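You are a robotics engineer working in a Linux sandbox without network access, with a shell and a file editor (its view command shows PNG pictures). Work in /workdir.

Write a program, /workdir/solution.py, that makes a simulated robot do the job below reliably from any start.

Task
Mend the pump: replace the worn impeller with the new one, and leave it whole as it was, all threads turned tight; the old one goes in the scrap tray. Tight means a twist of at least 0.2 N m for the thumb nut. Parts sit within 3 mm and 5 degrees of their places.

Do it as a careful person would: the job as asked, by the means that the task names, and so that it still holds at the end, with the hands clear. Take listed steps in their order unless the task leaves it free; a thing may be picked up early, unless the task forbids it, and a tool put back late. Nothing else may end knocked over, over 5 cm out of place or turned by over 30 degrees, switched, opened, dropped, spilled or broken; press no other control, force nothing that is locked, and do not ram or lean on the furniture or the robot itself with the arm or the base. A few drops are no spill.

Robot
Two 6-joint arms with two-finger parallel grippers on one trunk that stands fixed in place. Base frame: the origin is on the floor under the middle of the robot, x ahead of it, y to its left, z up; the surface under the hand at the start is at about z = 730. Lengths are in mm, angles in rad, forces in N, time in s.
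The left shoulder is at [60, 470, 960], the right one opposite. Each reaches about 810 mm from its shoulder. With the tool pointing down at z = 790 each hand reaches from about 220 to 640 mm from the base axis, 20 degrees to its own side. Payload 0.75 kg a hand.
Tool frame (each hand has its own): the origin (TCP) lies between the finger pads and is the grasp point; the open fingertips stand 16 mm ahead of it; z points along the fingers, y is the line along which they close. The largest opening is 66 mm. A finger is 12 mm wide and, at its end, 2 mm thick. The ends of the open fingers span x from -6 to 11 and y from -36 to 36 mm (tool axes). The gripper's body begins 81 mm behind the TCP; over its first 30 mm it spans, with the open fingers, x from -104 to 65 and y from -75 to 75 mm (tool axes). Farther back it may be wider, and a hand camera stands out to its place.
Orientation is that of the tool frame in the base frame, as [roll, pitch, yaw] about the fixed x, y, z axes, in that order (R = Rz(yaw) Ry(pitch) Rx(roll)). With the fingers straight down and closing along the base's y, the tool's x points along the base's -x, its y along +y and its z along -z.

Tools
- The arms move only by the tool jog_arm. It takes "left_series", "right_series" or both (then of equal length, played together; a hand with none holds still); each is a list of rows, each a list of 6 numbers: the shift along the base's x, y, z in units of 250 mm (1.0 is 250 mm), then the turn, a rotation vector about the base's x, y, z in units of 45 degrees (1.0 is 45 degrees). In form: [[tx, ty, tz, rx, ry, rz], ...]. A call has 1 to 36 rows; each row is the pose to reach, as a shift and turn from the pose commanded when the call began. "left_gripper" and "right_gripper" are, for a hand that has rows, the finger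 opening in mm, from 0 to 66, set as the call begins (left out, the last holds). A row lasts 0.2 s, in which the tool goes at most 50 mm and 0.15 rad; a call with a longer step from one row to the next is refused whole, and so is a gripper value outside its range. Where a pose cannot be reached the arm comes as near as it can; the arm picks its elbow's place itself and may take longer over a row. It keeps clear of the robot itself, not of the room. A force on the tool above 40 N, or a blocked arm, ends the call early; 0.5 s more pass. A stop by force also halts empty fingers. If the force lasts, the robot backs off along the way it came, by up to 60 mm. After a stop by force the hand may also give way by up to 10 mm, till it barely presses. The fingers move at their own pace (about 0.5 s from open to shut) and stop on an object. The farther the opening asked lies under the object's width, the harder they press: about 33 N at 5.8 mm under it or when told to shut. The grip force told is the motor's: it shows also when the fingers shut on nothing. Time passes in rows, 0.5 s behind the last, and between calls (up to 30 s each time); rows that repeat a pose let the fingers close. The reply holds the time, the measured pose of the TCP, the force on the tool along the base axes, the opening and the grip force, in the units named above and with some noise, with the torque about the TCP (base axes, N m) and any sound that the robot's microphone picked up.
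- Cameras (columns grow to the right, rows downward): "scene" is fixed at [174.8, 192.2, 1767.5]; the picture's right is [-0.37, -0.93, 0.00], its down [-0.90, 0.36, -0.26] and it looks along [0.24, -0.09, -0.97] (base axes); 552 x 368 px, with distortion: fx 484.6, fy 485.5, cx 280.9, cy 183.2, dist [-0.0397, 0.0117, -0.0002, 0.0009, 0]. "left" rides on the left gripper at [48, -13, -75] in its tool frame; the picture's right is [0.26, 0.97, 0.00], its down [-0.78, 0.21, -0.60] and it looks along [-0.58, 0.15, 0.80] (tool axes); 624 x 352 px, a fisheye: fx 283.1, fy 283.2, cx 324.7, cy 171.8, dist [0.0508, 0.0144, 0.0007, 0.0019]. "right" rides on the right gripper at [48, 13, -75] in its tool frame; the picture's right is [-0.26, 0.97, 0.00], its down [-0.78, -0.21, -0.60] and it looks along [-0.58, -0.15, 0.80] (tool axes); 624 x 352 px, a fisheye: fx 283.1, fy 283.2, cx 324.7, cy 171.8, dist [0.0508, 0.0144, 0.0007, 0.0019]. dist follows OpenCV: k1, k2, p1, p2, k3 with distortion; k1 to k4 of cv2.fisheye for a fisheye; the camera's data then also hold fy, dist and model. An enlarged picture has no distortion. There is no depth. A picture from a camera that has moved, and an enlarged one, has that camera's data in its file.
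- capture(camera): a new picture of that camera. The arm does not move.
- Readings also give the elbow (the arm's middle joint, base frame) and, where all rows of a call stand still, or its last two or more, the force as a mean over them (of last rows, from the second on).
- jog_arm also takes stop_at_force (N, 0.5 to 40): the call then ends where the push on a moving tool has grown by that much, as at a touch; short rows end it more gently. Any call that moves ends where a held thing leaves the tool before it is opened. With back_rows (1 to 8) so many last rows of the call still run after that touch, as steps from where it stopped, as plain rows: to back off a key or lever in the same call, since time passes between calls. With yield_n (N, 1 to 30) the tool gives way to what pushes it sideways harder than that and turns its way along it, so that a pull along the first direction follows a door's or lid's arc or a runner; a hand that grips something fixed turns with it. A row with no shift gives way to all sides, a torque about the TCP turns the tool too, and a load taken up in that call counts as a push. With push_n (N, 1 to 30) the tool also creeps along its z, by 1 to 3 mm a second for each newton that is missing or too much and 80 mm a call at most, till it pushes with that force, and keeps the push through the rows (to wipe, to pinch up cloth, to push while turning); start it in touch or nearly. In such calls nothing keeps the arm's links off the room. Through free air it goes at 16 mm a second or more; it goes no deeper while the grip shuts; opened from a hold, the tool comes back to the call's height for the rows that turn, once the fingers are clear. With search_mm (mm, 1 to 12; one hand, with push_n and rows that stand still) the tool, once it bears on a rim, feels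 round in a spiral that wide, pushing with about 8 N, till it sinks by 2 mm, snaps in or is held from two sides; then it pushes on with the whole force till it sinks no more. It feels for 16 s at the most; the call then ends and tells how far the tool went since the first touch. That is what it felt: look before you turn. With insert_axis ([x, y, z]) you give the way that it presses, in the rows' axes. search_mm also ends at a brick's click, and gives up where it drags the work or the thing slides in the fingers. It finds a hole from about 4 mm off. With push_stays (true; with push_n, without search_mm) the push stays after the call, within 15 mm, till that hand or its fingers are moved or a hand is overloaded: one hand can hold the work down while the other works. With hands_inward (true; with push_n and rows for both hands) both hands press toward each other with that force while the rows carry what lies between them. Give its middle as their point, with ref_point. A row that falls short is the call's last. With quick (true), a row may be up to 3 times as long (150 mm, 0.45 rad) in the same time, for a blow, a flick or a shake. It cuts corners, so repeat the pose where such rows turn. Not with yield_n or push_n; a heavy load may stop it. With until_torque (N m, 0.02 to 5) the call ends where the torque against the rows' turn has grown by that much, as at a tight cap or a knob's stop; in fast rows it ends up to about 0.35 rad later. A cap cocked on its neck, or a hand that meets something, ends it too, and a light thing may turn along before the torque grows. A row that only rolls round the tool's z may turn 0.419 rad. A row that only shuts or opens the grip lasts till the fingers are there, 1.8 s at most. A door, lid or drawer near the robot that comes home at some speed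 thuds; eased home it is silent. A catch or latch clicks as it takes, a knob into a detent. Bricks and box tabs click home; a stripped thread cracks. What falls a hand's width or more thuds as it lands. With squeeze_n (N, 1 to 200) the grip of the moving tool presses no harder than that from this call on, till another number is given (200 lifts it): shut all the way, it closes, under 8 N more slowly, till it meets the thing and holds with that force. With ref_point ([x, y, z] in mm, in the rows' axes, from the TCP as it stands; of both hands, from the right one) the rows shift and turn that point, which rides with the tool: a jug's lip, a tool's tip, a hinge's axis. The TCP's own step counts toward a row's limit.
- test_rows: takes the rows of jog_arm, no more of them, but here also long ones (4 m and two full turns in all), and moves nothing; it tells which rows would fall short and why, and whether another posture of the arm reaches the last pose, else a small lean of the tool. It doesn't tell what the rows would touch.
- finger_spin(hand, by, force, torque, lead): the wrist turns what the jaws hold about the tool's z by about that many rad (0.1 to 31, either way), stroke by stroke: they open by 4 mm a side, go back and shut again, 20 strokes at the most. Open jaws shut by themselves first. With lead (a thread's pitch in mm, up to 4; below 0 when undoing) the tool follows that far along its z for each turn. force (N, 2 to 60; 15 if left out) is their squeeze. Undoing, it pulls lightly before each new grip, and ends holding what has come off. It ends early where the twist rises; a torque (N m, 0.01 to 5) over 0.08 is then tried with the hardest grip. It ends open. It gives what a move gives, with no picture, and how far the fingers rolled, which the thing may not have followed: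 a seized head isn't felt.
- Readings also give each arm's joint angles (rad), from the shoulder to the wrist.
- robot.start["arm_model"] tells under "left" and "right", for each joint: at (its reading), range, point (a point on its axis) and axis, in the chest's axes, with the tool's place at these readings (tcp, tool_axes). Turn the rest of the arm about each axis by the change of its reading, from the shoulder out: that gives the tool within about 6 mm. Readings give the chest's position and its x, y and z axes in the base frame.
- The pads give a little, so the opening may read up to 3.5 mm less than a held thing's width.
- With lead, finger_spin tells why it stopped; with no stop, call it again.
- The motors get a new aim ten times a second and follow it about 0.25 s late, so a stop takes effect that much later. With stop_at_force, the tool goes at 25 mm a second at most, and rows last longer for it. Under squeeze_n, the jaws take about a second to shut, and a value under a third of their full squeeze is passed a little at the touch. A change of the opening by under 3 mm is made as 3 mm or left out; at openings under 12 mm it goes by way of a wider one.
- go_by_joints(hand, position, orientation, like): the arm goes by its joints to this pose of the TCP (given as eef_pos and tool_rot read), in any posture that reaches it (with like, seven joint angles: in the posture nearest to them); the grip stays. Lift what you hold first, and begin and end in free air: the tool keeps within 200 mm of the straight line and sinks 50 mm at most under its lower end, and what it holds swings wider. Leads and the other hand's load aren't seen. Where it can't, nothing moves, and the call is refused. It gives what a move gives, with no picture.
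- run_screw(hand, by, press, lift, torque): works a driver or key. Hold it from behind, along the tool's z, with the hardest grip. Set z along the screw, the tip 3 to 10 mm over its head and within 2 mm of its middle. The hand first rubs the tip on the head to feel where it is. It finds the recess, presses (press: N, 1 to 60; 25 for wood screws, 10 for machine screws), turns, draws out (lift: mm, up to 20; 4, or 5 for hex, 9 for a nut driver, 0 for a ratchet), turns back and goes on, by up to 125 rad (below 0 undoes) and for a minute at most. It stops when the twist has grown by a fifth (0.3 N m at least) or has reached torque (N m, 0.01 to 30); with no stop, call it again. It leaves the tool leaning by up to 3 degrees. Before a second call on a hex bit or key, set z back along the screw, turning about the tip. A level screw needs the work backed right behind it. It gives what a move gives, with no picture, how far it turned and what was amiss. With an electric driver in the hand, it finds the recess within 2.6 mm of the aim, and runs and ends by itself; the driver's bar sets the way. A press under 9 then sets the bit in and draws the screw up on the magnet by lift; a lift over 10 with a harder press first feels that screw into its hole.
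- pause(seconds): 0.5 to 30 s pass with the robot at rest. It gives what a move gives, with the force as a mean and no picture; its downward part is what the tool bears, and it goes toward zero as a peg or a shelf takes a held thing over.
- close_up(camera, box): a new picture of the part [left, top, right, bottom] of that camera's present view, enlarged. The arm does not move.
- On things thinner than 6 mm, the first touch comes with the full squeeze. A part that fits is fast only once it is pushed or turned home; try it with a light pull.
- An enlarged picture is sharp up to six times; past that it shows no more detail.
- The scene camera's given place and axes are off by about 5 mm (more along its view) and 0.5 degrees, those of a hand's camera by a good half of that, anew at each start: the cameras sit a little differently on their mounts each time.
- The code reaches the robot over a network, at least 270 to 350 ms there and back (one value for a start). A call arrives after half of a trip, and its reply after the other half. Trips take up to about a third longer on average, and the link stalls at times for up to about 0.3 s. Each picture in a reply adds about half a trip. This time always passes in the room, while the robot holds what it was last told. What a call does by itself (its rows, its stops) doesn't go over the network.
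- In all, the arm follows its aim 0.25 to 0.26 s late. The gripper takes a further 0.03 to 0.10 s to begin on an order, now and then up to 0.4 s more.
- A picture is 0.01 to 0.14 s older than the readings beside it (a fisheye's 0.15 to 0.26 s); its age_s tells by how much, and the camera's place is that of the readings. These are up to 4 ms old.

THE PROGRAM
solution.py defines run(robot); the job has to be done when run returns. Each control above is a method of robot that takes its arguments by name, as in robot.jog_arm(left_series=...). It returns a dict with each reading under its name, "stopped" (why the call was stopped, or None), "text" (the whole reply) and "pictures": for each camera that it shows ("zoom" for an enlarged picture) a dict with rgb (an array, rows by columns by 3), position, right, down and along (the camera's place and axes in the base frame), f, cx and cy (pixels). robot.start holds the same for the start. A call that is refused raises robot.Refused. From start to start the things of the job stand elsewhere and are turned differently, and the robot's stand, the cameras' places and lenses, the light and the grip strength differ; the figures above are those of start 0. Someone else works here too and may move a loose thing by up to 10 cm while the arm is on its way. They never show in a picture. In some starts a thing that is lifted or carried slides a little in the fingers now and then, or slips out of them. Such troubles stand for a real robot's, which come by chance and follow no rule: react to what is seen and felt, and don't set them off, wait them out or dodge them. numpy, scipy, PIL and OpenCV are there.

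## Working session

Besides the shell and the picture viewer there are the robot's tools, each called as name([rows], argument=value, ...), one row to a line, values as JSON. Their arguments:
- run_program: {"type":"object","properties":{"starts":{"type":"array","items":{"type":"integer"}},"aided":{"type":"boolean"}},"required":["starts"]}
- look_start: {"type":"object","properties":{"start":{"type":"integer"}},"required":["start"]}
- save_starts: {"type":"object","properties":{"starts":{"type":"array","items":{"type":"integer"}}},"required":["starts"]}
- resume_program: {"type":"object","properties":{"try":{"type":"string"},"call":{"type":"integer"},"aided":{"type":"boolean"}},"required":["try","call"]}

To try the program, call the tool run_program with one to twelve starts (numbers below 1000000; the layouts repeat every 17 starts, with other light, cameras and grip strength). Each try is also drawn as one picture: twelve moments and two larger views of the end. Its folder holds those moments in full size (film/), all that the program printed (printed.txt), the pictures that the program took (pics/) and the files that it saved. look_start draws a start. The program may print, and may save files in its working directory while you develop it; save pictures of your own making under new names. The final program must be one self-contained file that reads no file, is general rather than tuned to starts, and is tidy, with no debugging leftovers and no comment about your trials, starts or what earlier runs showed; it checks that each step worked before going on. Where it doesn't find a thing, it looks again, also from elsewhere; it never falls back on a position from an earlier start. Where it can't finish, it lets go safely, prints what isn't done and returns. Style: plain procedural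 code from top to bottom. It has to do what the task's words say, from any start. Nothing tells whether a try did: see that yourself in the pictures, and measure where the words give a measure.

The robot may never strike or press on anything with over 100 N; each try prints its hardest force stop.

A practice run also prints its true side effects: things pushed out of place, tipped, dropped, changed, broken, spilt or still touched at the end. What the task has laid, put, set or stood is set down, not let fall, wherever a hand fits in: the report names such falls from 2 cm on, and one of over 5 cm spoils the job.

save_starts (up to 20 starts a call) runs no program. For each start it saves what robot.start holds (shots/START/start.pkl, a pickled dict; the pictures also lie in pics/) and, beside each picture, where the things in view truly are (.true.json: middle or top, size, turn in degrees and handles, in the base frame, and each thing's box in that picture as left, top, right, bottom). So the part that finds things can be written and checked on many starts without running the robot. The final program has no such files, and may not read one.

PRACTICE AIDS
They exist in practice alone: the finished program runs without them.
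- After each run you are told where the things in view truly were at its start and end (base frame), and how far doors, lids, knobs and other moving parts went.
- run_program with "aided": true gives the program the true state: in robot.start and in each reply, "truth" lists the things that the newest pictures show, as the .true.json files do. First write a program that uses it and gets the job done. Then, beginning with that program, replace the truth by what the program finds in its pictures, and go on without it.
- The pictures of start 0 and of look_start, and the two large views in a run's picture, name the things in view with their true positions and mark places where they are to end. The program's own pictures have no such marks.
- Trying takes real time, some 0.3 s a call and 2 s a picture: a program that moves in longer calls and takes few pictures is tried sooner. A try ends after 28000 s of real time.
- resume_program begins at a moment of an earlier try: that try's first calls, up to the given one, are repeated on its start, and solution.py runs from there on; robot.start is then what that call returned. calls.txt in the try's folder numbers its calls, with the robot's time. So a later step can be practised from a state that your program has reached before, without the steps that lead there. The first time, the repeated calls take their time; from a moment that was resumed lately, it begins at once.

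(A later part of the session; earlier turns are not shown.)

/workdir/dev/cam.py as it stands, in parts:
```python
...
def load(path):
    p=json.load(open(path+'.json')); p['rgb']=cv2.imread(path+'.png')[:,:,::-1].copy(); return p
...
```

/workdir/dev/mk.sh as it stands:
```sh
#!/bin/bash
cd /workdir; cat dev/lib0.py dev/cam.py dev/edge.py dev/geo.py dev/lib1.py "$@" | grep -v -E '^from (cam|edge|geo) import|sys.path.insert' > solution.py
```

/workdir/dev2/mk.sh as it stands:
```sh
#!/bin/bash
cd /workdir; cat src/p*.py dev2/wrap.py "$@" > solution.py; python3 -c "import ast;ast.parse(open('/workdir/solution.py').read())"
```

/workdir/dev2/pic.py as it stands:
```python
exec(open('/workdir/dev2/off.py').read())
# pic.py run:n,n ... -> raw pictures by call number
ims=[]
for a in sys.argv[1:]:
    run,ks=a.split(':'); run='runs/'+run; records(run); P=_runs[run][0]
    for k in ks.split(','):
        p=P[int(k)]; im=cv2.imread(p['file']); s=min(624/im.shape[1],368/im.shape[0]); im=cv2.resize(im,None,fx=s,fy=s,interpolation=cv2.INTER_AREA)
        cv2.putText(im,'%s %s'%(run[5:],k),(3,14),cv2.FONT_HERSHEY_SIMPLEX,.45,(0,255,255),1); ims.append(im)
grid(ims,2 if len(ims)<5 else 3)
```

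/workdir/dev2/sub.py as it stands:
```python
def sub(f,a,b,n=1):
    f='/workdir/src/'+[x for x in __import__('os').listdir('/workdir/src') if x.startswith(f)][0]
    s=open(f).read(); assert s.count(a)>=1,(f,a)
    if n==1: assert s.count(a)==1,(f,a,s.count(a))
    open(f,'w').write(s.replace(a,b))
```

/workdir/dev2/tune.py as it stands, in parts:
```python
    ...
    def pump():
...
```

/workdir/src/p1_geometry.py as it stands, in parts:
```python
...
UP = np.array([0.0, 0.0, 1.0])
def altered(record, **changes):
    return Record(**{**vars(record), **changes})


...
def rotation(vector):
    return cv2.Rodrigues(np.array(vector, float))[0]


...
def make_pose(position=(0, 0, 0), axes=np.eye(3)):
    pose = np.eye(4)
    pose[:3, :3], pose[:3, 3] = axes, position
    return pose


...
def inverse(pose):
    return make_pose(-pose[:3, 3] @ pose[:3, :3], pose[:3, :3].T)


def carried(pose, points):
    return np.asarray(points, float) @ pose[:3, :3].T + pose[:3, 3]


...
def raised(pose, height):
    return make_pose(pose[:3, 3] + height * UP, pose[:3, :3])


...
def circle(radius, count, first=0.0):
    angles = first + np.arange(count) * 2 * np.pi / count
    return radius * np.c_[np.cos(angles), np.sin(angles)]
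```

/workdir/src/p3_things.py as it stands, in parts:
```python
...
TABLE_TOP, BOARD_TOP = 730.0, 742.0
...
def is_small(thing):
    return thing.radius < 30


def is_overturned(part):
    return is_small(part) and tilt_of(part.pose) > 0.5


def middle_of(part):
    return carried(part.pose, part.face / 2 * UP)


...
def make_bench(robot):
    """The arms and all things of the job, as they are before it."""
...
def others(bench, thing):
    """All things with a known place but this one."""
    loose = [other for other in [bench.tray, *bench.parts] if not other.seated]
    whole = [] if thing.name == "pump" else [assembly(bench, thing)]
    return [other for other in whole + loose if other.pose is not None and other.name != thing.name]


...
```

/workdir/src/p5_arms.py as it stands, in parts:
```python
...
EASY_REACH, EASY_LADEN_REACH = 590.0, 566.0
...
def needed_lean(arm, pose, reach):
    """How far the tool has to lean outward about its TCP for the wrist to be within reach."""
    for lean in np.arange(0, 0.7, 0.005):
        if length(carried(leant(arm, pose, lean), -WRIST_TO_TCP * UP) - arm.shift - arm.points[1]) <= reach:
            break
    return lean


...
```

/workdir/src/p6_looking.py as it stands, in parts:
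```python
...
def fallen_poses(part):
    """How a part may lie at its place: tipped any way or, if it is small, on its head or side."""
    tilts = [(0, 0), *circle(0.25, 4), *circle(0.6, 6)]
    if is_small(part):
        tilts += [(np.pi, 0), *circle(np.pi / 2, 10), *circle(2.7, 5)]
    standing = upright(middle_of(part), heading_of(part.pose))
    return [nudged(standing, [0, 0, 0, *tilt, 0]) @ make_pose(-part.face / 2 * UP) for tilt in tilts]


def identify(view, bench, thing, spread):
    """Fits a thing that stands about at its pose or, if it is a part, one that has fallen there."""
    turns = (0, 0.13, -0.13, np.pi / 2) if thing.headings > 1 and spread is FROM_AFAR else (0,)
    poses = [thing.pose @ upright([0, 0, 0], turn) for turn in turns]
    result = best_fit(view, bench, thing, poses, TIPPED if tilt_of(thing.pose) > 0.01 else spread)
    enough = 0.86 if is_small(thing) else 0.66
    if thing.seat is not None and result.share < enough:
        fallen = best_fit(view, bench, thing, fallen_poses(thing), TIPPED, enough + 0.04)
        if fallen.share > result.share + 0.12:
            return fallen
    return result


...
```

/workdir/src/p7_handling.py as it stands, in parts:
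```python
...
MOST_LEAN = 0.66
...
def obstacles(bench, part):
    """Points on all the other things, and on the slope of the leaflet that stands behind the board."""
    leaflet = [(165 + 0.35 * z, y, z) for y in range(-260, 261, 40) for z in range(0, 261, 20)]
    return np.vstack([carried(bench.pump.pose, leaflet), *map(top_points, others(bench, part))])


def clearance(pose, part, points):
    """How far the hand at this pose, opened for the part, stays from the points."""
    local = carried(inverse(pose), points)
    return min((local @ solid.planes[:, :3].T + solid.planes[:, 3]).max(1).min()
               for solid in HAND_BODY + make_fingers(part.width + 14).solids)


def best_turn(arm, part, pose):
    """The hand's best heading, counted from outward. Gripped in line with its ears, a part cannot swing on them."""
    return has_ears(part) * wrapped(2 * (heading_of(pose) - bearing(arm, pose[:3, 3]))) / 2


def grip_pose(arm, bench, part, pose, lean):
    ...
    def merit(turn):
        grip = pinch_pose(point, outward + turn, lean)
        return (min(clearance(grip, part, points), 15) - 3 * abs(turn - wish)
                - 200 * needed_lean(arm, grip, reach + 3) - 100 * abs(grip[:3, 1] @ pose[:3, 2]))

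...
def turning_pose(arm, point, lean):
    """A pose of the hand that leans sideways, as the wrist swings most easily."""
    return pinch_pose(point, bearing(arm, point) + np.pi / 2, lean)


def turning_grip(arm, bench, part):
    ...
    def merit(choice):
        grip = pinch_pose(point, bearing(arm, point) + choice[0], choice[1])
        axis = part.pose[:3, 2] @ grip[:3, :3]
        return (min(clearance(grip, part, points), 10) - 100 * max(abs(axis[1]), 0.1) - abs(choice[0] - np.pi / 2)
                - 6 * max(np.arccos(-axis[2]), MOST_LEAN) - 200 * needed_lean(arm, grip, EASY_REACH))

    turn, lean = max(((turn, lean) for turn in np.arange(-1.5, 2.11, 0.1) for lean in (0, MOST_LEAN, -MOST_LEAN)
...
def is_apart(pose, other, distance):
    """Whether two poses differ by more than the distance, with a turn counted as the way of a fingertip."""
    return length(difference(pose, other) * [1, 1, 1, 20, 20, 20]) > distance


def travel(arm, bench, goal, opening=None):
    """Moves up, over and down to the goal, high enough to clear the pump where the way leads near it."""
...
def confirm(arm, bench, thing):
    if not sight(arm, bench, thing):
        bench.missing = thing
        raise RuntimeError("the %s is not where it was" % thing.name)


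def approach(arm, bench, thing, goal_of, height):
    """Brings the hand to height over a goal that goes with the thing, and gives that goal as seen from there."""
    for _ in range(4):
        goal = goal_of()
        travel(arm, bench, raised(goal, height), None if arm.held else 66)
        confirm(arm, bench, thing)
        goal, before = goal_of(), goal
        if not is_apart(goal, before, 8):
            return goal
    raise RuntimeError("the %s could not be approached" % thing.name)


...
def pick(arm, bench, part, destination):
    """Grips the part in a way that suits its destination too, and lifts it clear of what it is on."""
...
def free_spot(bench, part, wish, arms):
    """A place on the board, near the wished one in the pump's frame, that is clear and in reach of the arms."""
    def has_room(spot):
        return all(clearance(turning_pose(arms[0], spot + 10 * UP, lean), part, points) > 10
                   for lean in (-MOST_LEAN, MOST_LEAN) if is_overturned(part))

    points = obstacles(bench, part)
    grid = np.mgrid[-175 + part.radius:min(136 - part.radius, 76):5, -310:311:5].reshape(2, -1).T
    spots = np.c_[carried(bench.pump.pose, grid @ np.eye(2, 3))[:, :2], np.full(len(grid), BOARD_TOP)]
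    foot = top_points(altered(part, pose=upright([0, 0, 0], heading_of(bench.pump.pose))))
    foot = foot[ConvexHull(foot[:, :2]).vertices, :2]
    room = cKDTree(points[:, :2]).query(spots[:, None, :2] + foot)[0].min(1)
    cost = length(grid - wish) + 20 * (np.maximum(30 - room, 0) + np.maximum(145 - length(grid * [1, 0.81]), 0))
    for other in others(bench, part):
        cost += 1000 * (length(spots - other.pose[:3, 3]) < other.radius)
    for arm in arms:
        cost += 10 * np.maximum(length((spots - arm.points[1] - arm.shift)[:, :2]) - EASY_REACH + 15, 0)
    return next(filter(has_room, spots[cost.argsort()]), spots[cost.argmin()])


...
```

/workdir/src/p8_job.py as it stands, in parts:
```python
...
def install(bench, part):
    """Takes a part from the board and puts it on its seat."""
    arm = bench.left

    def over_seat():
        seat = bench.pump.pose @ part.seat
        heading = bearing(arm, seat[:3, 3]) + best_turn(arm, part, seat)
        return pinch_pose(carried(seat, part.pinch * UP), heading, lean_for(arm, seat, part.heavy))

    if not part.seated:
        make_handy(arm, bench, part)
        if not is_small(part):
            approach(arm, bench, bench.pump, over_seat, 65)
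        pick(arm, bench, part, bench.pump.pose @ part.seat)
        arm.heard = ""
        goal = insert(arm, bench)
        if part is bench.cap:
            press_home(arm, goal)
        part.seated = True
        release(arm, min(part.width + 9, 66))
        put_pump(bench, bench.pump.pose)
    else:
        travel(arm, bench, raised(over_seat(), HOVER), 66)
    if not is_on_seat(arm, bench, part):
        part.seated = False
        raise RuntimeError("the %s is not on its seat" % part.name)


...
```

```bash
cd /workdir && python3 dev2/pic.py 047_start149:477,484 047_start150:183,180 2>&1 | tail -3; ls runs/047_start149/pics | tail -5; grep -n "" dev2/wrap.py | sed -n 1,140p | cut -c1-200
```

```text
568_zoom.png
570_zoom.json
570_zoom.png
577_zoom.json
577_zoom.png
1:
2:
3:# ================================================================ DEV ONLY
4:import pickle, time, traceback, os, copy
5:np.set_printoptions(precision=2, suppress=True, linewidth=170)
6:LOG, FITS = [], []
7:DEV = Record(n=0, t=0, fits=0, draw=False, last=None, bench=None)
8:D6 = np.array([1, 1, 1, 57.3, 57.3, 57.3])
9:
10:
11:class Proxy:
12:    def __init__(s, robot):
13:        s.r = robot; s.start = robot.start; s.Refused = robot.Refused
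14:        s.note('start', {}, robot.start)
15:    def note(s, name, kw, r):
16:        DEV.t = r.get('t', DEV.t); DEV.last = r
17:        d = {k: v for k, v in r.items() if k not in ('pictures',)}
18:        d['pictures'] = {c: {k: v for k, v in p.items() if k != 'rgb'} for c, p in r.get('pictures', {}).items()}
19:        for p in r.get('pictures', {}).values(): p['n'] = DEV.n
20:        LOG.append(dict(n=DEV.n, name=name, kw=kw, r=d))
21:        if r.get('stopped'): say('STOP', r['stopped'])
22:        for line in r.get('text', '').split('\n'):
23:            if name != 'start' and any(w in line for w in ('sound', 'reach', 'heard', 'slip', 'slid', 'left the')): say('TEXT', line)
24:    def __getattr__(s, name):
25:        if name.startswith('__'): raise AttributeError(name)
26:        f = getattr(s.r, name)
27:        def g(**kw):
28:            r = f(**kw); DEV.n += 1; s.note(name, kw, r); return r
29:        return g
30:
31:
32:def say(*a):
33:    with open('dev.txt', 'a') as f: print('[%d %.0fs]' % (DEV.n, DEV.t), *a, file=f)
34:
35:
36:def tr(name):
37:    name = name.split()[-1] if 'impeller' not in name else name
38:    return [(*t['centre'], t['yaw'], t['tilt']) for t in DEV.last.get('truth', []) if 'centre' in t and t['name'].endswith(name)]
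39:
40:
41:def p6(T):
42:    return '(%.1f %.1f %.1f | h %.1f tilt %.1f %.1f)' % (*T[:3, 3], np.degrees(heading_of(T) if T[2, 2] > 0 else np.arctan2(-T[1, 0], -T[0, 0])), *np.degrees(T[:2, 2]))
43:
44:
45:_make_view = make_view
46:def make_view(picture, *a, **k):
47:    v = _make_view(picture, *a, **k); v.n = picture.get('n', 0); return v
48:
49:
50:_fit = fit
51:def fit(view, thing, others, spread, reach=12, find_edges=visible_edges):
52:    r = _fit(view, thing, others, spread, reach, find_edges); DEV.fits += 1
53:    name = getattr(thing, 'name', 'fingers')
54:    say('  fit', DEV.fits, name, 'share %.2f n %d' % (r.share, r.count), p6(r.pose), 'moved', difference(r.pose, thing.pose) * D6, tr(name) or '')
55:    b = DEV.bench
56:    if b is not None and name != 'fingers':
57:        FITS.append(dict(k=DEV.fits, n=view.n, name=name, pose=thing.pose.copy(), spread=spread, reach=reach, view=view.pose.copy(), result=r, truth=tr(name),
58:                         fingers=[(f.pose.copy()) for f in view.hiding if f.name == 'fingers'], widths=(b.left.width, b.right.width), held=[a.held and a.held.name for a in (b.left, b.right)],
59:                         state={t.name: (None if t.pose is None else t.pose.copy(), t.seated, (np.eye(4) if t.seat is None else t.seat.copy())) for t in [b.pump, b.tray, *b.parts]}))
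60:    return r
61:
62:
63:def _st(arm): return 'F %s T %s w %.1f %.0f' % (arm.force, arm.torque, arm.width, arm.squeeze)
64:_move, _settle, _roll, _feel, _setf, _cal, _mb = move, settle, roll, feel_for_hole, set_fingers, calibrate, make_bench
65:def make_bench(robot):
66:    DEV.bench = _mb(robot); return DEV.bench
67:def move(arm, goal, *a, **k):
68:    r = _move(arm, goal, *a, **k)
69:    say('    move', arm.side, p6(goal), 'off', -difference(goal, tool_pose(arm)) * D6, _st(arm))
70:    return r
71:def settle(arm, goal, *a, **k):
72:    n = DEV.n; r = _settle(arm, goal, *a, **k)
73:    say('    settle', DEV.n - n, 'off', -difference(goal, tool_pose(arm)) * D6, 'trim', arm.trim * 1e3)
74:    return r
75:def roll(arm, end, opening=None, *a, **k):
76:    r = _roll(arm, end, opening, *a, **k); say('    roll %.3f at %.3f' % (end, arm.joints[5]), opening, tool_pose(arm)[:3, 3] - DEV.bench.pump.pose[:3, 3], _st(arm)); return r
77:def feel_for_hole(arm, goal, *a):
78:    r = _feel(arm, goal, *a); say('    FEEL', a, 'off', -difference(goal, tool_pose(arm)) * D6, _st(arm)); return r
79:def set_fingers(arm, opening, *a):
80:    r = _setf(arm, opening, *a); say('    fingers', opening, _st(arm)); return r
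81:def calibrate(arm, bench):
82:    _cal(arm, bench); say('calib', arm.side, np.degrees(arm.offsets), arm.shift, difference(arm.mount, arm.given_mount) * D6)
83:
84:
85:def _traced(name):
86:    f = globals()[name]
87:    def g(*a, **k):
88:        say(name.upper(), *[getattr(x, 'name', None) or x.side for x in a if hasattr(x, 'name') or hasattr(x, 'side')])
89:        try: return f(*a, **k)
90:        except RuntimeError as e:
91:            if not hasattr(e, 'told'): say('TROUBLE in', name, e); e.told = 1
92:            raise
93:    globals()[name] = g
94:for _n in ('pick', 'park', 'scrap', 'insert', 'install', 'undo', 'tighten', 'search', 'set_down', 'check_grasp', 'spot_from_afar', 'spot_from_hand', 'recover', 'is_on_seat', 'press_home', 'pull_tig
95:    if _n in globals(): _traced(_n)
96:
97:
98:def checkpoint(tag, bench):
99:    keep = bench.robot
100:    for a in (bench, bench.left, bench.right): a.robot = None
101:    pickle.dump((DEV.n, bench), open('state_%s.pkl' % tag, 'wb'))
102:    for a in (bench, bench.left, bench.right): a.robot = keep
103:    say('CHECKPOINT', tag, 'call', DEV.n)
104:
105:
106:_attempt = attempt
107:def attempt(bench, step, *a):
108:    DEV.step = getattr(DEV, 'step', -1) + 1
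109:    checkpoint('%02d' % DEV.step, bench)
110:    return _attempt(bench, step, *a)
111:
112:
113:def restore(path, robot):
114:    DEV.n, bench = pickle.load(open(path, 'rb'))
115:    for a in (bench, bench.left, bench.right): a.robot = robot
116:    DEV.bench = bench
117:    return bench
118:
119:
120:def dev_main(main):
121:    def run(robot):
122:        try: main(Proxy(robot))
123:        except Exception:
124:            say(traceback.format_exc()); print(traceback.format_exc()[-400:])
125:        finally: pickle.dump(LOG, open('log.pkl', 'wb')); pickle.dump(FITS, open('fits.pkl', 'wb'))
126:    return run
```

```bash
cd /workdir && cp -r src src_old8 && cat dev2/sub.py && cat > /tmp/e1.py <<'EOF'
exec(open('/workdir/dev2/sub.py').read())
sub('p7', '''    """Points on all the other things, and on the slope of the leaflet that stands behind the board."""
    leaflet = [(165 + 0.35 * z, y, z) for y in range(-260, 261, 40) for z in range(0, 261, 20)]
    return np.vstack([carried(bench.pump.pose, leaflet), *map(top_points, others(bench, part))])
''', '''    """Points on all the other things, on the leaflet that leans behind the board, and over the robot's stand."""
    leaflet = [(165 + 0.35 * z, y, z) for y in range(-260, 261, 40) for z in range(0, 261, 20)]
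    stand = [(x, y, TABLE_TOP + 40) for y in range(-480, 481, 30) for x in range(90, 211, 30)]
    return np.vstack([carried(bench.pump.pose, leaflet), stand, *map(top_points, others(bench, part))])
''')
sub('p7', '''def best_turn(arm, part, pose):''', '''def worth_of_room(room, enough):
    """Room counts only up to enough, and a lack of it counts tenfold."""
    return min(room, 10 * room, enough)


def best_turn(arm, part, pose):''')
sub('p7', "return (min(clearance(grip, part, points), 15) - 3 * abs(turn - wish)", "return (worth_of_room(clearance(grip, part, points), 15) - 3 * abs(turn - wish)")
sub('p7', '''        return (min(clearance(grip, part, points), 10) - 100 * max(abs(axis[1]), 0.1) - abs(choice[0] - np.pi / 2)
                - 6 * max(np.arccos(-axis[2]), MOST_LEAN) - 200 * needed_lean(arm, grip, EASY_REACH))
''', '''        return (worth_of_room(clearance(grip, part, points), 10) - 200 * needed_lean(arm, grip, EASY_REACH)
                - 100 * max(abs(axis[1]), 0.1) - 6 * max(np.arccos(-axis[2]), MOST_LEAN) - abs(choice[0] - np.pi / 2))
''')
sub('p7', '''        goal = goal_of()
        travel(arm, bench, raised(goal, height), None if arm.held else 66)
        confirm(arm, bench, thing)
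        goal, before = goal_of(), goal
        if not is_apart(goal, before, 8):
            return goal
''', '''        goal, before = goal_of(), altered(thing)
        travel(arm, bench, raised(goal, height), None if arm.held else 66)
        confirm(arm, bench, thing)
        if not is_apart(goal_of(), goal, 8):
            return goal_of()
        if not is_apart(thing.pose, before.pose, 4):
            return make_pose(middle_of(thing) - middle_of(before)) @ goal
''')
sub('p6', '''        tilts += [(np.pi, 0), *circle(np.pi / 2, 10), *circle(2.7, 5)]
''', '''        tilts = [(np.pi, 0), *tilts, *circle(np.pi / 2, 10), *circle(2.7, 5)]
''')
sub('p6', '''    enough = 0.86 if is_small(thing) else 0.66
''', '''    enough, gain = (0.88, 0.06) if is_small(thing) else (0.66, 0.12)
''')
sub('p6', "if fallen.share > result.share + 0.12:", "if fallen.share > result.share + gain:")
sub('p8', '''        pick(arm, bench, part, bench.pump.pose @ part.seat)
        arm.heard = ""
''', '''        pick(arm, bench, part, bench.pump.pose @ part.seat)
        if is_overturned(part):
            raise RuntimeError("the %s has to be stood up first" % part.name)
        arm.heard = ""
''')
EOF
python3 /tmp/e1.py; cat dev2/x17.py; cat dev2/full.py; cat dev2/shares.py | head -30
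```

```text
def sub(f,a,b,n=1):
    f='/workdir/src/'+[x for x in __import__('os').listdir('/workdir/src') if x.startswith(f)][0]
    s=open(f).read(); assert s.count(a)>=1,(f,a)
    if n==1: assert s.count(a)==1,(f,a,s.count(a))
    open(f,'w').write(s.replace(a,b))

def experiment(robot):
    bench = restore(STATE, robot)
    arm = bench.left; nut = bench.nuts[0]
    take_readings(arm, robot.start)
    goal = reach_nut(arm, bench, nut)
    for off in [(0, 0, 0), (0, 0, -3), (0, 0, -6), (0, 2, 3), (0, 2, 0)]:
        roll(arm, 0.0, NUT_OPEN)
        g = make_pose(goal[:3, 3] + off, tool_pose(arm)[:3, :3])
        centre(arm, g)
        print('off', off, 'at', (tool_pose(arm)[:3, 3] - bench.pump.pose[:3, 3]).round(1))
        p0 = tool_pose(arm)[:3, 3]; out = []
        for a in np.arange(-0.25, -2.9, -0.25):
            roll(arm, a)
            d = tool_pose(arm)[:3, 3] - p0
            out.append('%.0f:%.0f,%.0f,%.0f/%.2f' % (np.degrees(np.arctan2(*tool_pose(arm)[1::-1, 1])), *d, arm.torque @ tool_pose(arm)[:3, 2]))
            if length(d) > 5:
                robot.close_up(camera='left', box=[200, 40, 450, 240]); break
        print(' '.join(out))
STATE='/workdir/runs/043_start1010/state_01.pkl'
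run = dev_main(experiment)

run = dev_main(run)
import re,glob,sys,numpy as np,collections
D=collections.defaultdict(list)
for f in sorted(sum([glob.glob('/workdir/runs/%s_*/dev.txt'%a) for a in sys.argv[1:]],[])):
    L=open(f).read().split('\n'); prev=''
    for l in L:
        m=re.search(r'\[(\d+) .*fit (\d+) (.*) share (\S+) n (\d+) \(\S+ \S+ (\S+) ',l)
        if m and ' move ' in prev and float(m.group(6))<750: D[m.group(3).replace('left ','').replace('right ','')].append((float(m.group(4)),int(m.group(5)),f.split('/')[-2][:3]+f.split('/')[-2][9:]+':'+m.group(2)))
        prev=l
for k,v in D.items():
    v.sort(); s=np.array([x[0] for x in v]); print(k,len(v),np.percentile(s,[5,10,25,50]),v[:9])
```

```bash
cd /workdir && cat > dev2/t_spot.py <<'EOF'
exec(open('/workdir/dev2/off.py').read())
import time
for run in sorted(glob.glob('/workdir/runs/041_*')):
    out=[]
    for st,name in (('02','nut0'),('06','cap'),('08','cap'),('11','nut0')):
        try: n,b=pickle.load(open(run+'/state_%s.pkl'%st,'rb'))
        except Exception as e: out.append('-'); continue
        fresh=make_bench(_R)
        part=b.cap if name=='cap' else b.nuts[0]
        part.pose=part.pose@make_pose([0,0,16],rotation([np.pi,0,0]))
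        t=time.time(); s=free_spot(b,part,carried(inverse(b.pump.pose),part.pose[:3,3])[:2],[b.left]); t=time.time()-t
        pts=obstacles(b,part)
        c=[clearance(turning_pose(b.left,s+10*UP,l),part,pts) for l in(-MOST_LEAN,MOST_LEAN)]
        out.append('%s %s c%.0f,%.0f %.1fs'%(name,np.round(s[:2]-b.pump.pose[:2,3]),*c,t))
    print(run[-8:],np.round(b.pump.pose[:2,3]),*out,sep=' | ')
EOF
python3 dev2/t_spot.py
```

```text
start105 | [477. 132.] | nut0 [-75. 190.] c56,12 0.1s | cap [-164.  300.] c12,16 0.4s | cap [-163.  300.] c12,17 0.4s | nut0 [-75. 185.] c17,10 0.0s
start107 | [436. 130.] | nut0 [-67. 189.] c54,10 0.0s | cap [ 70. 181.] c-1,-29 3.7s | cap [ 70. 181.] c-1,-29 3.7s | nut0 [-76. 184.] c15,10 0.0s
start109 | [471.  78.] | nut0 [-73. 186.] c47,11 0.0s | cap [-133.   85.] c11,15 0.2s | cap [-132.   86.] c11,15 0.2s | nut0 [-69. 185.] c11,10 0.0s
start112 | [482.  78.] | nut0 [-73. 186.] c47,10 0.0s | cap [-133.   85.] c10,11 0.2s | cap [-133.   85.] c10,11 0.2s | nut0 [-75. 180.] c11,10 0.0s
start121 | [535. 123.] | nut0 [-79. 191.] c59,10 0.1s | cap [-157.  131.] c11,39 0.3s | cap [-158.  131.] c11,39 0.3s | nut0 [-83. 186.] c25,11 0.1s
start122 | [478. 129.] | nut0 [-74. 190.] c57,12 0.1s | cap [-161.  301.] c10,16 0.4s | cap [-162.  301.] c10,16 0.4s | nut0 [-73. 186.] c16,10 0.0s
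start123 | [435. 127.] | nut0 [-65. 190.] c55,10 0.0s | cap [ 72. 180.] c-1,-29 3.7s | cap [ 72. 180.] c-1,-29 3.6s | nut0 [-74. 185.] c15,10 0.0s
start124 | [441. 130.] | nut0 [-75. 185.] c49,10 0.0s | cap [ 72. 180.] c-1,-29 3.7s | cap [ 72. 180.] c-0,-29 3.4s | nut0 [-75. 185.] c17,10 0.0s
start125 | [432. 129.] | nut0 [-66. 185.] c52,10 0.0s | cap [ 71. 180.] c-0,-29 3.3s | cap [ 71. 180.] c-0,-29 3.3s | nut0 [-71. 185.] c13,10 0.0s
start126 | [485.  81.] | nut0 [-75. 180.] c42,11 0.0s | cap [-133.   90.] c10,16 0.2s | cap [-133.   90.] c10,16 0.2s | nut0 [-76. 180.] c11,13 0.0s
start127 | [433. 119.] | nut0 [-71. 190.] c52,13 0.0s | cap [ 72. 180.] c-1,-30 3.3s | cap [ 72. 180.] c-1,-30 3.2s | nut0 [-70. 190.] c15,13 0.0s
start129 | [478.  86.] | nut0 [-78. 181.] c44,14 0.0s | cap [-133.   85.] c10,13 0.2s | cap [-133.   85.] c10,13 0.2s | nut0 [-75. 180.] c11,11 0.0s
```

```bash
cd /workdir && cat > /tmp/e2.py <<'EOF'
exec(open('/workdir/dev2/sub.py').read())
sub('p7', '''    def has_room(spot):
        return all(clearance(turning_pose(arms[0], spot + 10 * UP, lean), part, points) > 10
                   for lean in (-MOST_LEAN, MOST_LEAN) if is_overturned(part))
''', '''    def room_to_turn(spot):
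        poses = [turning_pose(arms[0], spot + 10 * UP, lean) for lean in (-MOST_LEAN, MOST_LEAN)]
        return min(10, *(clearance(pose, part, points) for pose in poses))
''')
sub('p7', '''    return next(filter(has_room, spots[cost.argsort()]), spots[cost.argmin()])
''', '''    return max(spots[cost.argsort()[:1500]], key=room_to_turn) if is_overturned(part) else spots[cost.argmin()]
''')
EOF
python3 /tmp/e2.py; python3 dev2/t_spot.py; dev2/mk.sh dev2/full.py
```

```text
start105 | [477. 132.] | nut0 [-75. 190.] c56,12 1.8s | cap [-164.  300.] c12,16 1.8s | cap [-163.  300.] c12,17 1.9s | nut0 [-75. 185.] c17,10 1.9s
start107 | [436. 130.] | nut0 [-67. 189.] c54,10 1.8s | cap [-99. 109.] c8,11 1.9s | cap [-99. 109.] c8,11 1.8s | nut0 [-76. 184.] c15,10 1.8s
start109 | [471.  78.] | nut0 [-73. 186.] c47,11 1.8s | cap [-133.   85.] c11,15 1.8s | cap [-132.   86.] c11,15 1.8s | nut0 [-69. 185.] c11,10 1.8s
start112 | [482.  78.] | nut0 [-73. 186.] c47,10 1.8s | cap [-133.   85.] c10,11 1.8s | cap [-133.   85.] c10,11 1.8s | nut0 [-75. 180.] c11,10 1.7s
start121 | [535. 123.] | nut0 [-79. 191.] c59,10 1.6s | cap [-157.  131.] c11,39 1.6s | cap [-158.  131.] c11,39 1.6s | nut0 [-83. 186.] c25,11 1.6s
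start122 | [478. 129.] | nut0 [-74. 190.] c57,12 1.6s | cap [-161.  301.] c10,16 1.6s | cap [-162.  301.] c10,16 1.6s | nut0 [-73. 186.] c16,10 1.6s
start123 | [435. 127.] | nut0 [-65. 190.] c55,10 1.6s | cap [-98. 115.] c9,12 1.6s | cap [-98. 115.] c8,12 1.8s | nut0 [-74. 185.] c15,10 1.8s
start124 | [441. 130.] | nut0 [-75. 185.] c49,10 1.8s | cap [-98. 115.] c9,12 2.2s | cap [-98. 115.] c9,12 1.9s | nut0 [-75. 185.] c17,10 1.8s
start125 | [432. 129.] | nut0 [-66. 185.] c52,10 1.8s | cap [-99. 110.] c8,11 1.8s | cap [-99. 110.] c8,11 1.8s | nut0 [-71. 185.] c13,10 1.9s
start126 | [485.  81.] | nut0 [-75. 180.] c42,11 1.8s | cap [-133.   90.] c10,16 1.8s | cap [-133.   90.] c10,16 1.8s | nut0 [-76. 180.] c11,13 1.8s
start127 | [433. 119.] | nut0 [-71. 190.] c52,13 1.8s | cap [-98. 110.] c8,11 1.8s | cap [-98. 110.] c8,11 1.8s | nut0 [-70. 190.] c15,13 1.8s
start129 | [478.  86.] | nut0 [-78. 181.] c44,14 1.8s | cap [-133.   85.] c10,13 1.8s | cap [-133.   85.] c10,13 1.8s | nut0 [-75. 180.] c11,11 1.8s
```

run_program(starts=[152,153,154,155,156,157,158,159,160,161,162,163], aided=true)

```text
start 152: the program ran to its end; ended at 1276 s after 572 calls; force stops 0; side effects: none; picture: runs/048_start152/film.png
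truly, at the start (base frame, mm): new impeller middle [523.0, -236.0, 753.0], turned 24.0 degrees; pump cover middle [429.0, 80.0, 852.0], turned -90.0 degrees; inlet strainer middle [429.0, 80.0, 863.0], turned -90.0 degrees; thumb nut middle [429.0, 146.0, 858.0], turned -90.0 degrees; thumb nut middle [429.0, 14.0, 858.0], turned -90.0 degrees; scrap tray top [339.0, -190.0, 746.0], turned -90.0 degrees; coolant pump middle [436.0, 80.0, 802.0], turned -90.0 degrees; pump board middle [409.0, 80.0, 742.0], turned -90.0 degrees; scrap tray middle [339.0, -190.0, 754.0], turned -90.0 degrees; leaflet middle [715.0, 96.0, 863.0], turned -99.0 degrees
truly, at the end (base frame, mm): pump cover middle [430.0, 81.0, 852.0], turned -91.0 degrees; inlet strainer middle [430.0, 80.0, 863.0], turned -91.0 degrees; thumb nut middle [430.0, 146.0, 858.0], turned 124.0 degrees; thumb nut middle [428.0, 14.0, 858.0], turned 144.0 degrees; worn impeller middle [341.0, -190.0, 757.0], turned -101.0 degrees; scrap tray top [340.0, -189.0, 746.0], turned -90.0 degrees
The pump is mended.

start 153: the program ran to its end; ended at 1103 s after 496 calls; force stops 0; side effects: none; picture: runs/048_start153/film.png
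truly, at the start (base frame, mm): new impeller middle [466.0, 67.0, 753.0], turned -152.0 degrees; pump cover middle [429.0, 230.0, 852.0], turned -90.0 degrees; inlet strainer middle [429.0, 230.0, 863.0], turned -90.0 degrees; thumb nut middle [429.0, 296.0, 858.0], turned -90.0 degrees; thumb nut middle [429.0, 164.0, 858.0], turned -90.0 degrees; scrap tray top [339.0, -40.0, 746.0], turned -90.0 degrees; scrap tray middle [339.0, -40.0, 754.0], turned -90.0 degrees; coolant pump middle [436.0, 230.0, 802.0], turned -90.0 degrees; pump board middle [409.0, 230.0, 742.0], turned -90.0 degrees
truly, at the end (base frame, mm): pump cover middle [431.0, 229.0, 852.0], turned -90.0 degrees; inlet strainer middle [431.0, 229.0, 863.0], turned -90.0 degrees; thumb nut middle [430.0, 295.0, 858.0], turned 140.0 degrees; thumb nut middle [430.0, 163.0, 858.0], turned 82.0 degrees; worn impeller middle [339.0, -41.0, 757.0], turned -119.0 degrees; scrap tray top [339.0, -40.0, 746.0], turned -90.0 degrees; coolant pump middle [437.0, 229.0, 802.0], turned -90.0 degrees
The pump is mended.

start 154: the program ran to its end; ended at 1205 s after 548 calls; force stops 0; side effects: none; picture: runs/048_start154/film.png
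truly, at the start (base frame, mm): new impeller middle [470.0, -142.0, 753.0], turned 120.0 degrees; pump cover middle [429.0, 130.0, 852.0], turned -90.0 degrees; inlet strainer middle [429.0, 130.0, 863.0], turned -90.0 degrees; thumb nut middle [429.0, 196.0, 858.0], turned -90.0 degrees; thumb nut middle [429.0, 64.0, 858.0], turned -90.0 degrees; scrap tray top [339.0, -140.0, 746.0], turned -90.0 degrees; coolant pump middle [436.0, 130.0, 802.0], turned -90.0 degrees; scrap tray middle [339.0, -140.0, 754.0], turned -90.0 degrees; pump board middle [409.0, 130.0, 742.0], turned -90.0 degrees
truly, at the end (base frame, mm): pump cover middle [429.0, 130.0, 852.0], turned -90.0 degrees; inlet strainer middle [430.0, 129.0, 863.0], turned -90.0 degrees; thumb nut middle [429.0, 196.0, 858.0], turned 152.0 degrees; thumb nut middle [429.0, 64.0, 858.0], turned 1.0 degrees; worn impeller middle [339.0, -140.0, 757.0], turned -104.0 degrees; scrap tray top [339.0, -140.0, 746.0], turned -90.0 degrees
The pump is mended.

start 155: the program ran to its end; ended at 1456 s after 669 calls; force stops 0; side effects: none; picture: runs/048_start155/film.png
truly, at the start (base frame, mm): new impeller middle [617.0, -195.0, 753.0], turned 136.0 degrees; pump cover middle [529.0, 130.0, 852.0], turned -90.0 degrees; inlet strainer middle [529.0, 130.0, 863.0], turned -90.0 degrees; thumb nut middle [529.0, 196.0, 858.0], turned -90.0 degrees; thumb nut middle [529.0, 64.0, 858.0], turned -90.0 degrees; scrap tray top [439.0, -140.0, 746.0], turned -90.0 degrees; scrap tray middle [439.0, -140.0, 754.0], turned -90.0 degrees; coolant pump middle [536.0, 130.0, 802.0], turned -90.0 degrees; pump board middle [509.0, 130.0, 742.0], turned -90.0 degrees
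truly, at the end (base frame, mm): pump cover middle [529.0, 130.0, 852.0], turned -90.0 degrees; inlet strainer middle [528.0, 131.0, 863.0], turned -90.0 degrees; thumb nut middle [528.0, 197.0, 858.0], turned 41.0 degrees; thumb nut middle [528.0, 65.0, 858.0], turned 113.0 degrees; worn impeller middle [440.0, -141.0, 757.0], turned -117.0 degrees; scrap tray top [439.0, -140.0, 746.0], turned -90.0 degrees
The pump is mended.

start 156: the program ran to its end; ended at 1276 s after 550 calls; force stops 0; side effects: none; picture: runs/048_start156/film.png
truly, at the start (base frame, mm): new impeller middle [624.0, -146.0, 752.0], turned -8.0 degrees; pump cover middle [479.0, 130.0, 852.0], turned -90.0 degrees; inlet strainer middle [479.0, 130.0, 863.0], turned -90.0 degrees; thumb nut middle [479.0, 196.0, 858.0], turned -90.0 degrees; thumb nut middle [479.0, 64.0, 858.0], turned -90.0 degrees; scrap tray top [480.0, -37.0, 746.0], turned 93.0 degrees; coolant pump middle [486.0, 130.0, 802.0], turned -90.0 degrees; pump board middle [459.0, 130.0, 742.0], turned -90.0 degrees; scrap tray middle [480.0, -37.0, 754.0], turned 93.0 degrees
truly, at the end (base frame, mm): pump cover middle [479.0, 130.0, 852.0], turned -91.0 degrees; inlet strainer middle [479.0, 130.0, 863.0], turned -90.0 degrees; thumb nut middle [480.0, 196.0, 858.0], turned 80.0 degrees; thumb nut middle [478.0, 64.0, 858.0], turned 125.0 degrees; worn impeller middle [482.0, -37.0, 757.0], turned -149.0 degrees; scrap tray top [480.0, -37.0, 746.0], turned 93.0 degrees
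Trouble: the cover slipped out of the fingers.
The pump is mended.

start 157: the program ran to its end; ended at 1200 s after 552 calls; force stops 0; side effects: none; picture: runs/048_start157/film.png
truly, at the start (base frame, mm): new impeller middle [446.0, -21.0, 753.0], turned -179.0 degrees; pump cover middle [429.0, 130.0, 852.0], turned -90.0 degrees; inlet strainer middle [429.0, 130.0, 863.0], turned -90.0 degrees; thumb nut middle [429.0, 196.0, 858.0], turned -90.0 degrees; thumb nut middle [429.0, 64.0, 858.0], turned -90.0 degrees; scrap tray top [339.0, -140.0, 746.0], turned -90.0 degrees; scrap tray middle [339.0, -140.0, 754.0], turned -90.0 degrees; coolant pump middle [436.0, 130.0, 802.0], turned -90.0 degrees; pump board middle [409.0, 130.0, 742.0], turned -90.0 degrees
truly, at the end (base frame, mm): pump cover middle [430.0, 129.0, 852.0], turned -90.0 degrees; inlet strainer middle [429.0, 129.0, 863.0], turned -90.0 degrees; thumb nut middle [430.0, 195.0, 858.0], turned 92.0 degrees; thumb nut middle [429.0, 63.0, 858.0], turned 73.0 degrees; worn impeller middle [341.0, -139.0, 757.0], turned -104.0 degrees; scrap tray top [340.0, -139.0, 746.0], turned -90.0 degrees
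The pump is mended.

start 158: the program ran to its end; ended at 1282 s after 600 calls; force stops 0; side effects: none; picture: runs/048_start158/film.png
truly, at the start (base frame, mm): new impeller middle [538.0, -184.0, 753.0], turned 43.0 degrees; pump cover middle [429.0, 130.0, 852.0], turned -90.0 degrees; inlet strainer middle [429.0, 130.0, 863.0], turned -90.0 degrees; thumb nut middle [429.0, 196.0, 858.0], turned -90.0 degrees; thumb nut middle [429.0, 64.0, 858.0], turned -90.0 degrees; scrap tray top [339.0, -140.0, 746.0], turned -90.0 degrees; scrap tray middle [339.0, -140.0, 754.0], turned -90.0 degrees; coolant pump middle [436.0, 130.0, 802.0], turned -90.0 degrees; pump board middle [409.0, 130.0, 742.0], turned -90.0 degrees
truly, at the end (base frame, mm): pump cover middle [429.0, 131.0, 852.0], turned -90.0 degrees; inlet strainer middle [430.0, 131.0, 863.0], turned -90.0 degrees; thumb nut middle [429.0, 197.0, 858.0], turned 129.0 degrees; thumb nut middle [428.0, 65.0, 858.0], turned 97.0 degrees; worn impeller middle [340.0, -140.0, 757.0], turned -106.0 degrees; scrap tray top [339.0, -140.0, 746.0], turned -90.0 degrees
Trouble: the fingers missed the right thumb nut.
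Trouble: the right thumb nut is not where it was.
The pump is mended.

start 159: the program ran to its end; ended at 1377 s after 642 calls; force stops 0; side effects: none; picture: runs/048_start159/film.png
truly, at the start (base frame, mm): new impeller middle [474.0, -146.0, 753.0], turned 95.0 degrees; pump cover middle [429.0, 130.0, 852.0], turned -90.0 degrees; inlet strainer middle [429.0, 130.0, 863.0], turned -90.0 degrees; thumb nut middle [429.0, 196.0, 858.0], turned -90.0 degrees; thumb nut middle [429.0, 64.0, 858.0], turned -90.0 degrees; scrap tray top [339.0, -140.0, 746.0], turned -90.0 degrees; coolant pump middle [436.0, 130.0, 802.0], turned -90.0 degrees; scrap tray middle [339.0, -140.0, 754.0], turned -90.0 degrees; pump board middle [409.0, 130.0, 742.0], turned -90.0 degrees; leaflet middle [707.0, 215.0, 863.0], turned -87.0 degrees
truly, at the end (base frame, mm): pump cover middle [429.0, 129.0, 852.0], turned -90.0 degrees; inlet strainer middle [429.0, 129.0, 863.0], turned -90.0 degrees; thumb nut middle [429.0, 196.0, 858.0], turned 71.0 degrees; thumb nut middle [429.0, 64.0, 858.0], turned 68.0 degrees; worn impeller middle [340.0, -139.0, 757.0], turned -106.0 degrees; scrap tray top [340.0, -139.0, 746.0], turned -90.0 degrees
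Trouble: the left thumb nut slipped out of the fingers.
Trouble: the worn impeller slipped out of the fingers.
Trouble: the left thumb nut slipped out of the fingers.
The pump is mended.

start 160: the program ran to its end; ended at 1490 s after 706 calls; force stops 0; side effects: none; picture: runs/048_start160/film.png
truly, at the start (base frame, mm): new impeller middle [442.0, -59.0, 753.0], turned -92.0 degrees; pump cover middle [479.0, 80.0, 852.0], turned -90.0 degrees; inlet strainer middle [479.0, 80.0, 863.0], turned -90.0 degrees; thumb nut middle [479.0, 146.0, 858.0], turned -90.0 degrees; thumb nut middle [479.0, 14.0, 858.0], turned -90.0 degrees; scrap tray top [389.0, -190.0, 746.0], turned -90.0 degrees; scrap tray middle [389.0, -190.0, 754.0], turned -90.0 degrees; coolant pump middle [486.0, 80.0, 802.0], turned -90.0 degrees; pump board middle [459.0, 80.0, 742.0], turned -90.0 degrees
truly, at the end (base frame, mm): pump cover middle [478.0, 80.0, 852.0], turned -90.0 degrees; inlet strainer middle [479.0, 79.0, 863.0], turned -90.0 degrees; thumb nut middle [479.0, 146.0, 858.0], turned 126.0 degrees; thumb nut middle [478.0, 14.0, 858.0], turned 176.0 degrees; worn impeller middle [390.0, -189.0, 757.0], turned -120.0 degrees; scrap tray top [389.0, -190.0, 746.0], turned -90.0 degrees
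The pump is mended.

start 161: the program ran to its end; ended at 1214 s after 552 calls; force stops 0; side effects: none; picture: runs/048_start161/film.png
truly, at the start (base frame, mm): new impeller middle [505.0, -166.0, 753.0], turned -71.0 degrees; pump cover middle [429.0, 130.0, 852.0], turned -90.0 degrees; inlet strainer middle [429.0, 130.0, 863.0], turned -90.0 degrees; thumb nut middle [429.0, 196.0, 858.0], turned -90.0 degrees; thumb nut middle [429.0, 64.0, 858.0], turned -90.0 degrees; scrap tray top [339.0, -140.0, 746.0], turned -90.0 degrees; coolant pump middle [436.0, 130.0, 802.0], turned -90.0 degrees; scrap tray middle [339.0, -140.0, 754.0], turned -90.0 degrees; pump board middle [409.0, 130.0, 742.0], turned -90.0 degrees
truly, at the end (base frame, mm): pump cover middle [430.0, 130.0, 852.0], turned -90.0 degrees; inlet strainer middle [431.0, 130.0, 863.0], turned -90.0 degrees; thumb nut middle [430.0, 196.0, 858.0], turned 86.0 degrees; thumb nut middle [429.0, 64.0, 858.0], turned 75.0 degrees; worn impeller middle [341.0, -140.0, 757.0], turned -154.0 degrees; scrap tray top [339.0, -140.0, 746.0], turned -90.0 degrees
The pump is mended.

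start 162: the program ran to its end; ended at 1253 s after 550 calls; force stops 0; side effects: none; picture: runs/048_start162/film.png
truly, at the start (base frame, mm): new impeller middle [478.0, -239.0, 753.0], turned -119.0 degrees; pump cover middle [379.0, 80.0, 852.0], turned -90.0 degrees; inlet strainer middle [379.0, 80.0, 863.0], turned -90.0 degrees; thumb nut middle [379.0, 146.0, 858.0], turned -90.0 degrees; thumb nut middle [379.0, 14.0, 858.0], turned -90.0 degrees; scrap tray top [457.0, -76.0, 746.0], turned -179.0 degrees; coolant pump middle [386.0, 80.0, 802.0], turned -90.0 degrees; scrap tray middle [457.0, -76.0, 754.0], turned -179.0 degrees; pump board middle [359.0, 80.0, 742.0], turned -90.0 degrees
truly, at the end (base frame, mm): pump cover middle [377.0, 81.0, 852.0], turned -90.0 degrees; inlet strainer middle [378.0, 79.0, 863.0], turned -90.0 degrees; thumb nut middle [378.0, 146.0, 858.0], turned 87.0 degrees; thumb nut middle [378.0, 14.0, 858.0], turned 86.0 degrees; worn impeller middle [459.0, -76.0, 757.0], turned -170.0 degrees; scrap tray top [457.0, -76.0, 746.0], turned -178.0 degrees
The pump is mended.

start 163: the program ran to its end; ended at 1346 s after 627 calls; force stops 0; side effects: none; picture: runs/048_start163/film.png
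truly, at the start (base frame, mm): new impeller middle [553.0, -243.0, 753.0], turned 10.0 degrees; pump cover middle [479.0, 80.0, 852.0], turned -90.0 degrees; inlet strainer middle [479.0, 80.0, 863.0], turned -90.0 degrees; thumb nut middle [479.0, 146.0, 858.0], turned -90.0 degrees; thumb nut middle [479.0, 14.0, 858.0], turned -90.0 degrees; scrap tray top [389.0, -190.0, 746.0], turned -90.0 degrees; scrap tray middle [389.0, -190.0, 754.0], turned -90.0 degrees; coolant pump middle [486.0, 80.0, 802.0], turned -90.0 degrees
truly, at the end (base frame, mm): pump cover middle [480.0, 79.0, 852.0], turned -90.0 degrees; inlet strainer middle [479.0, 79.0, 863.0], turned -90.0 degrees; thumb nut middle [479.0, 146.0, 858.0], turned 138.0 degrees; thumb nut middle [479.0, 14.0, 858.0], turned 163.0 degrees; worn impeller middle [390.0, -190.0, 757.0], turned -165.0 degrees; scrap tray top [389.0, -190.0, 746.0], turned -90.0 degrees
The pump is mended.
```

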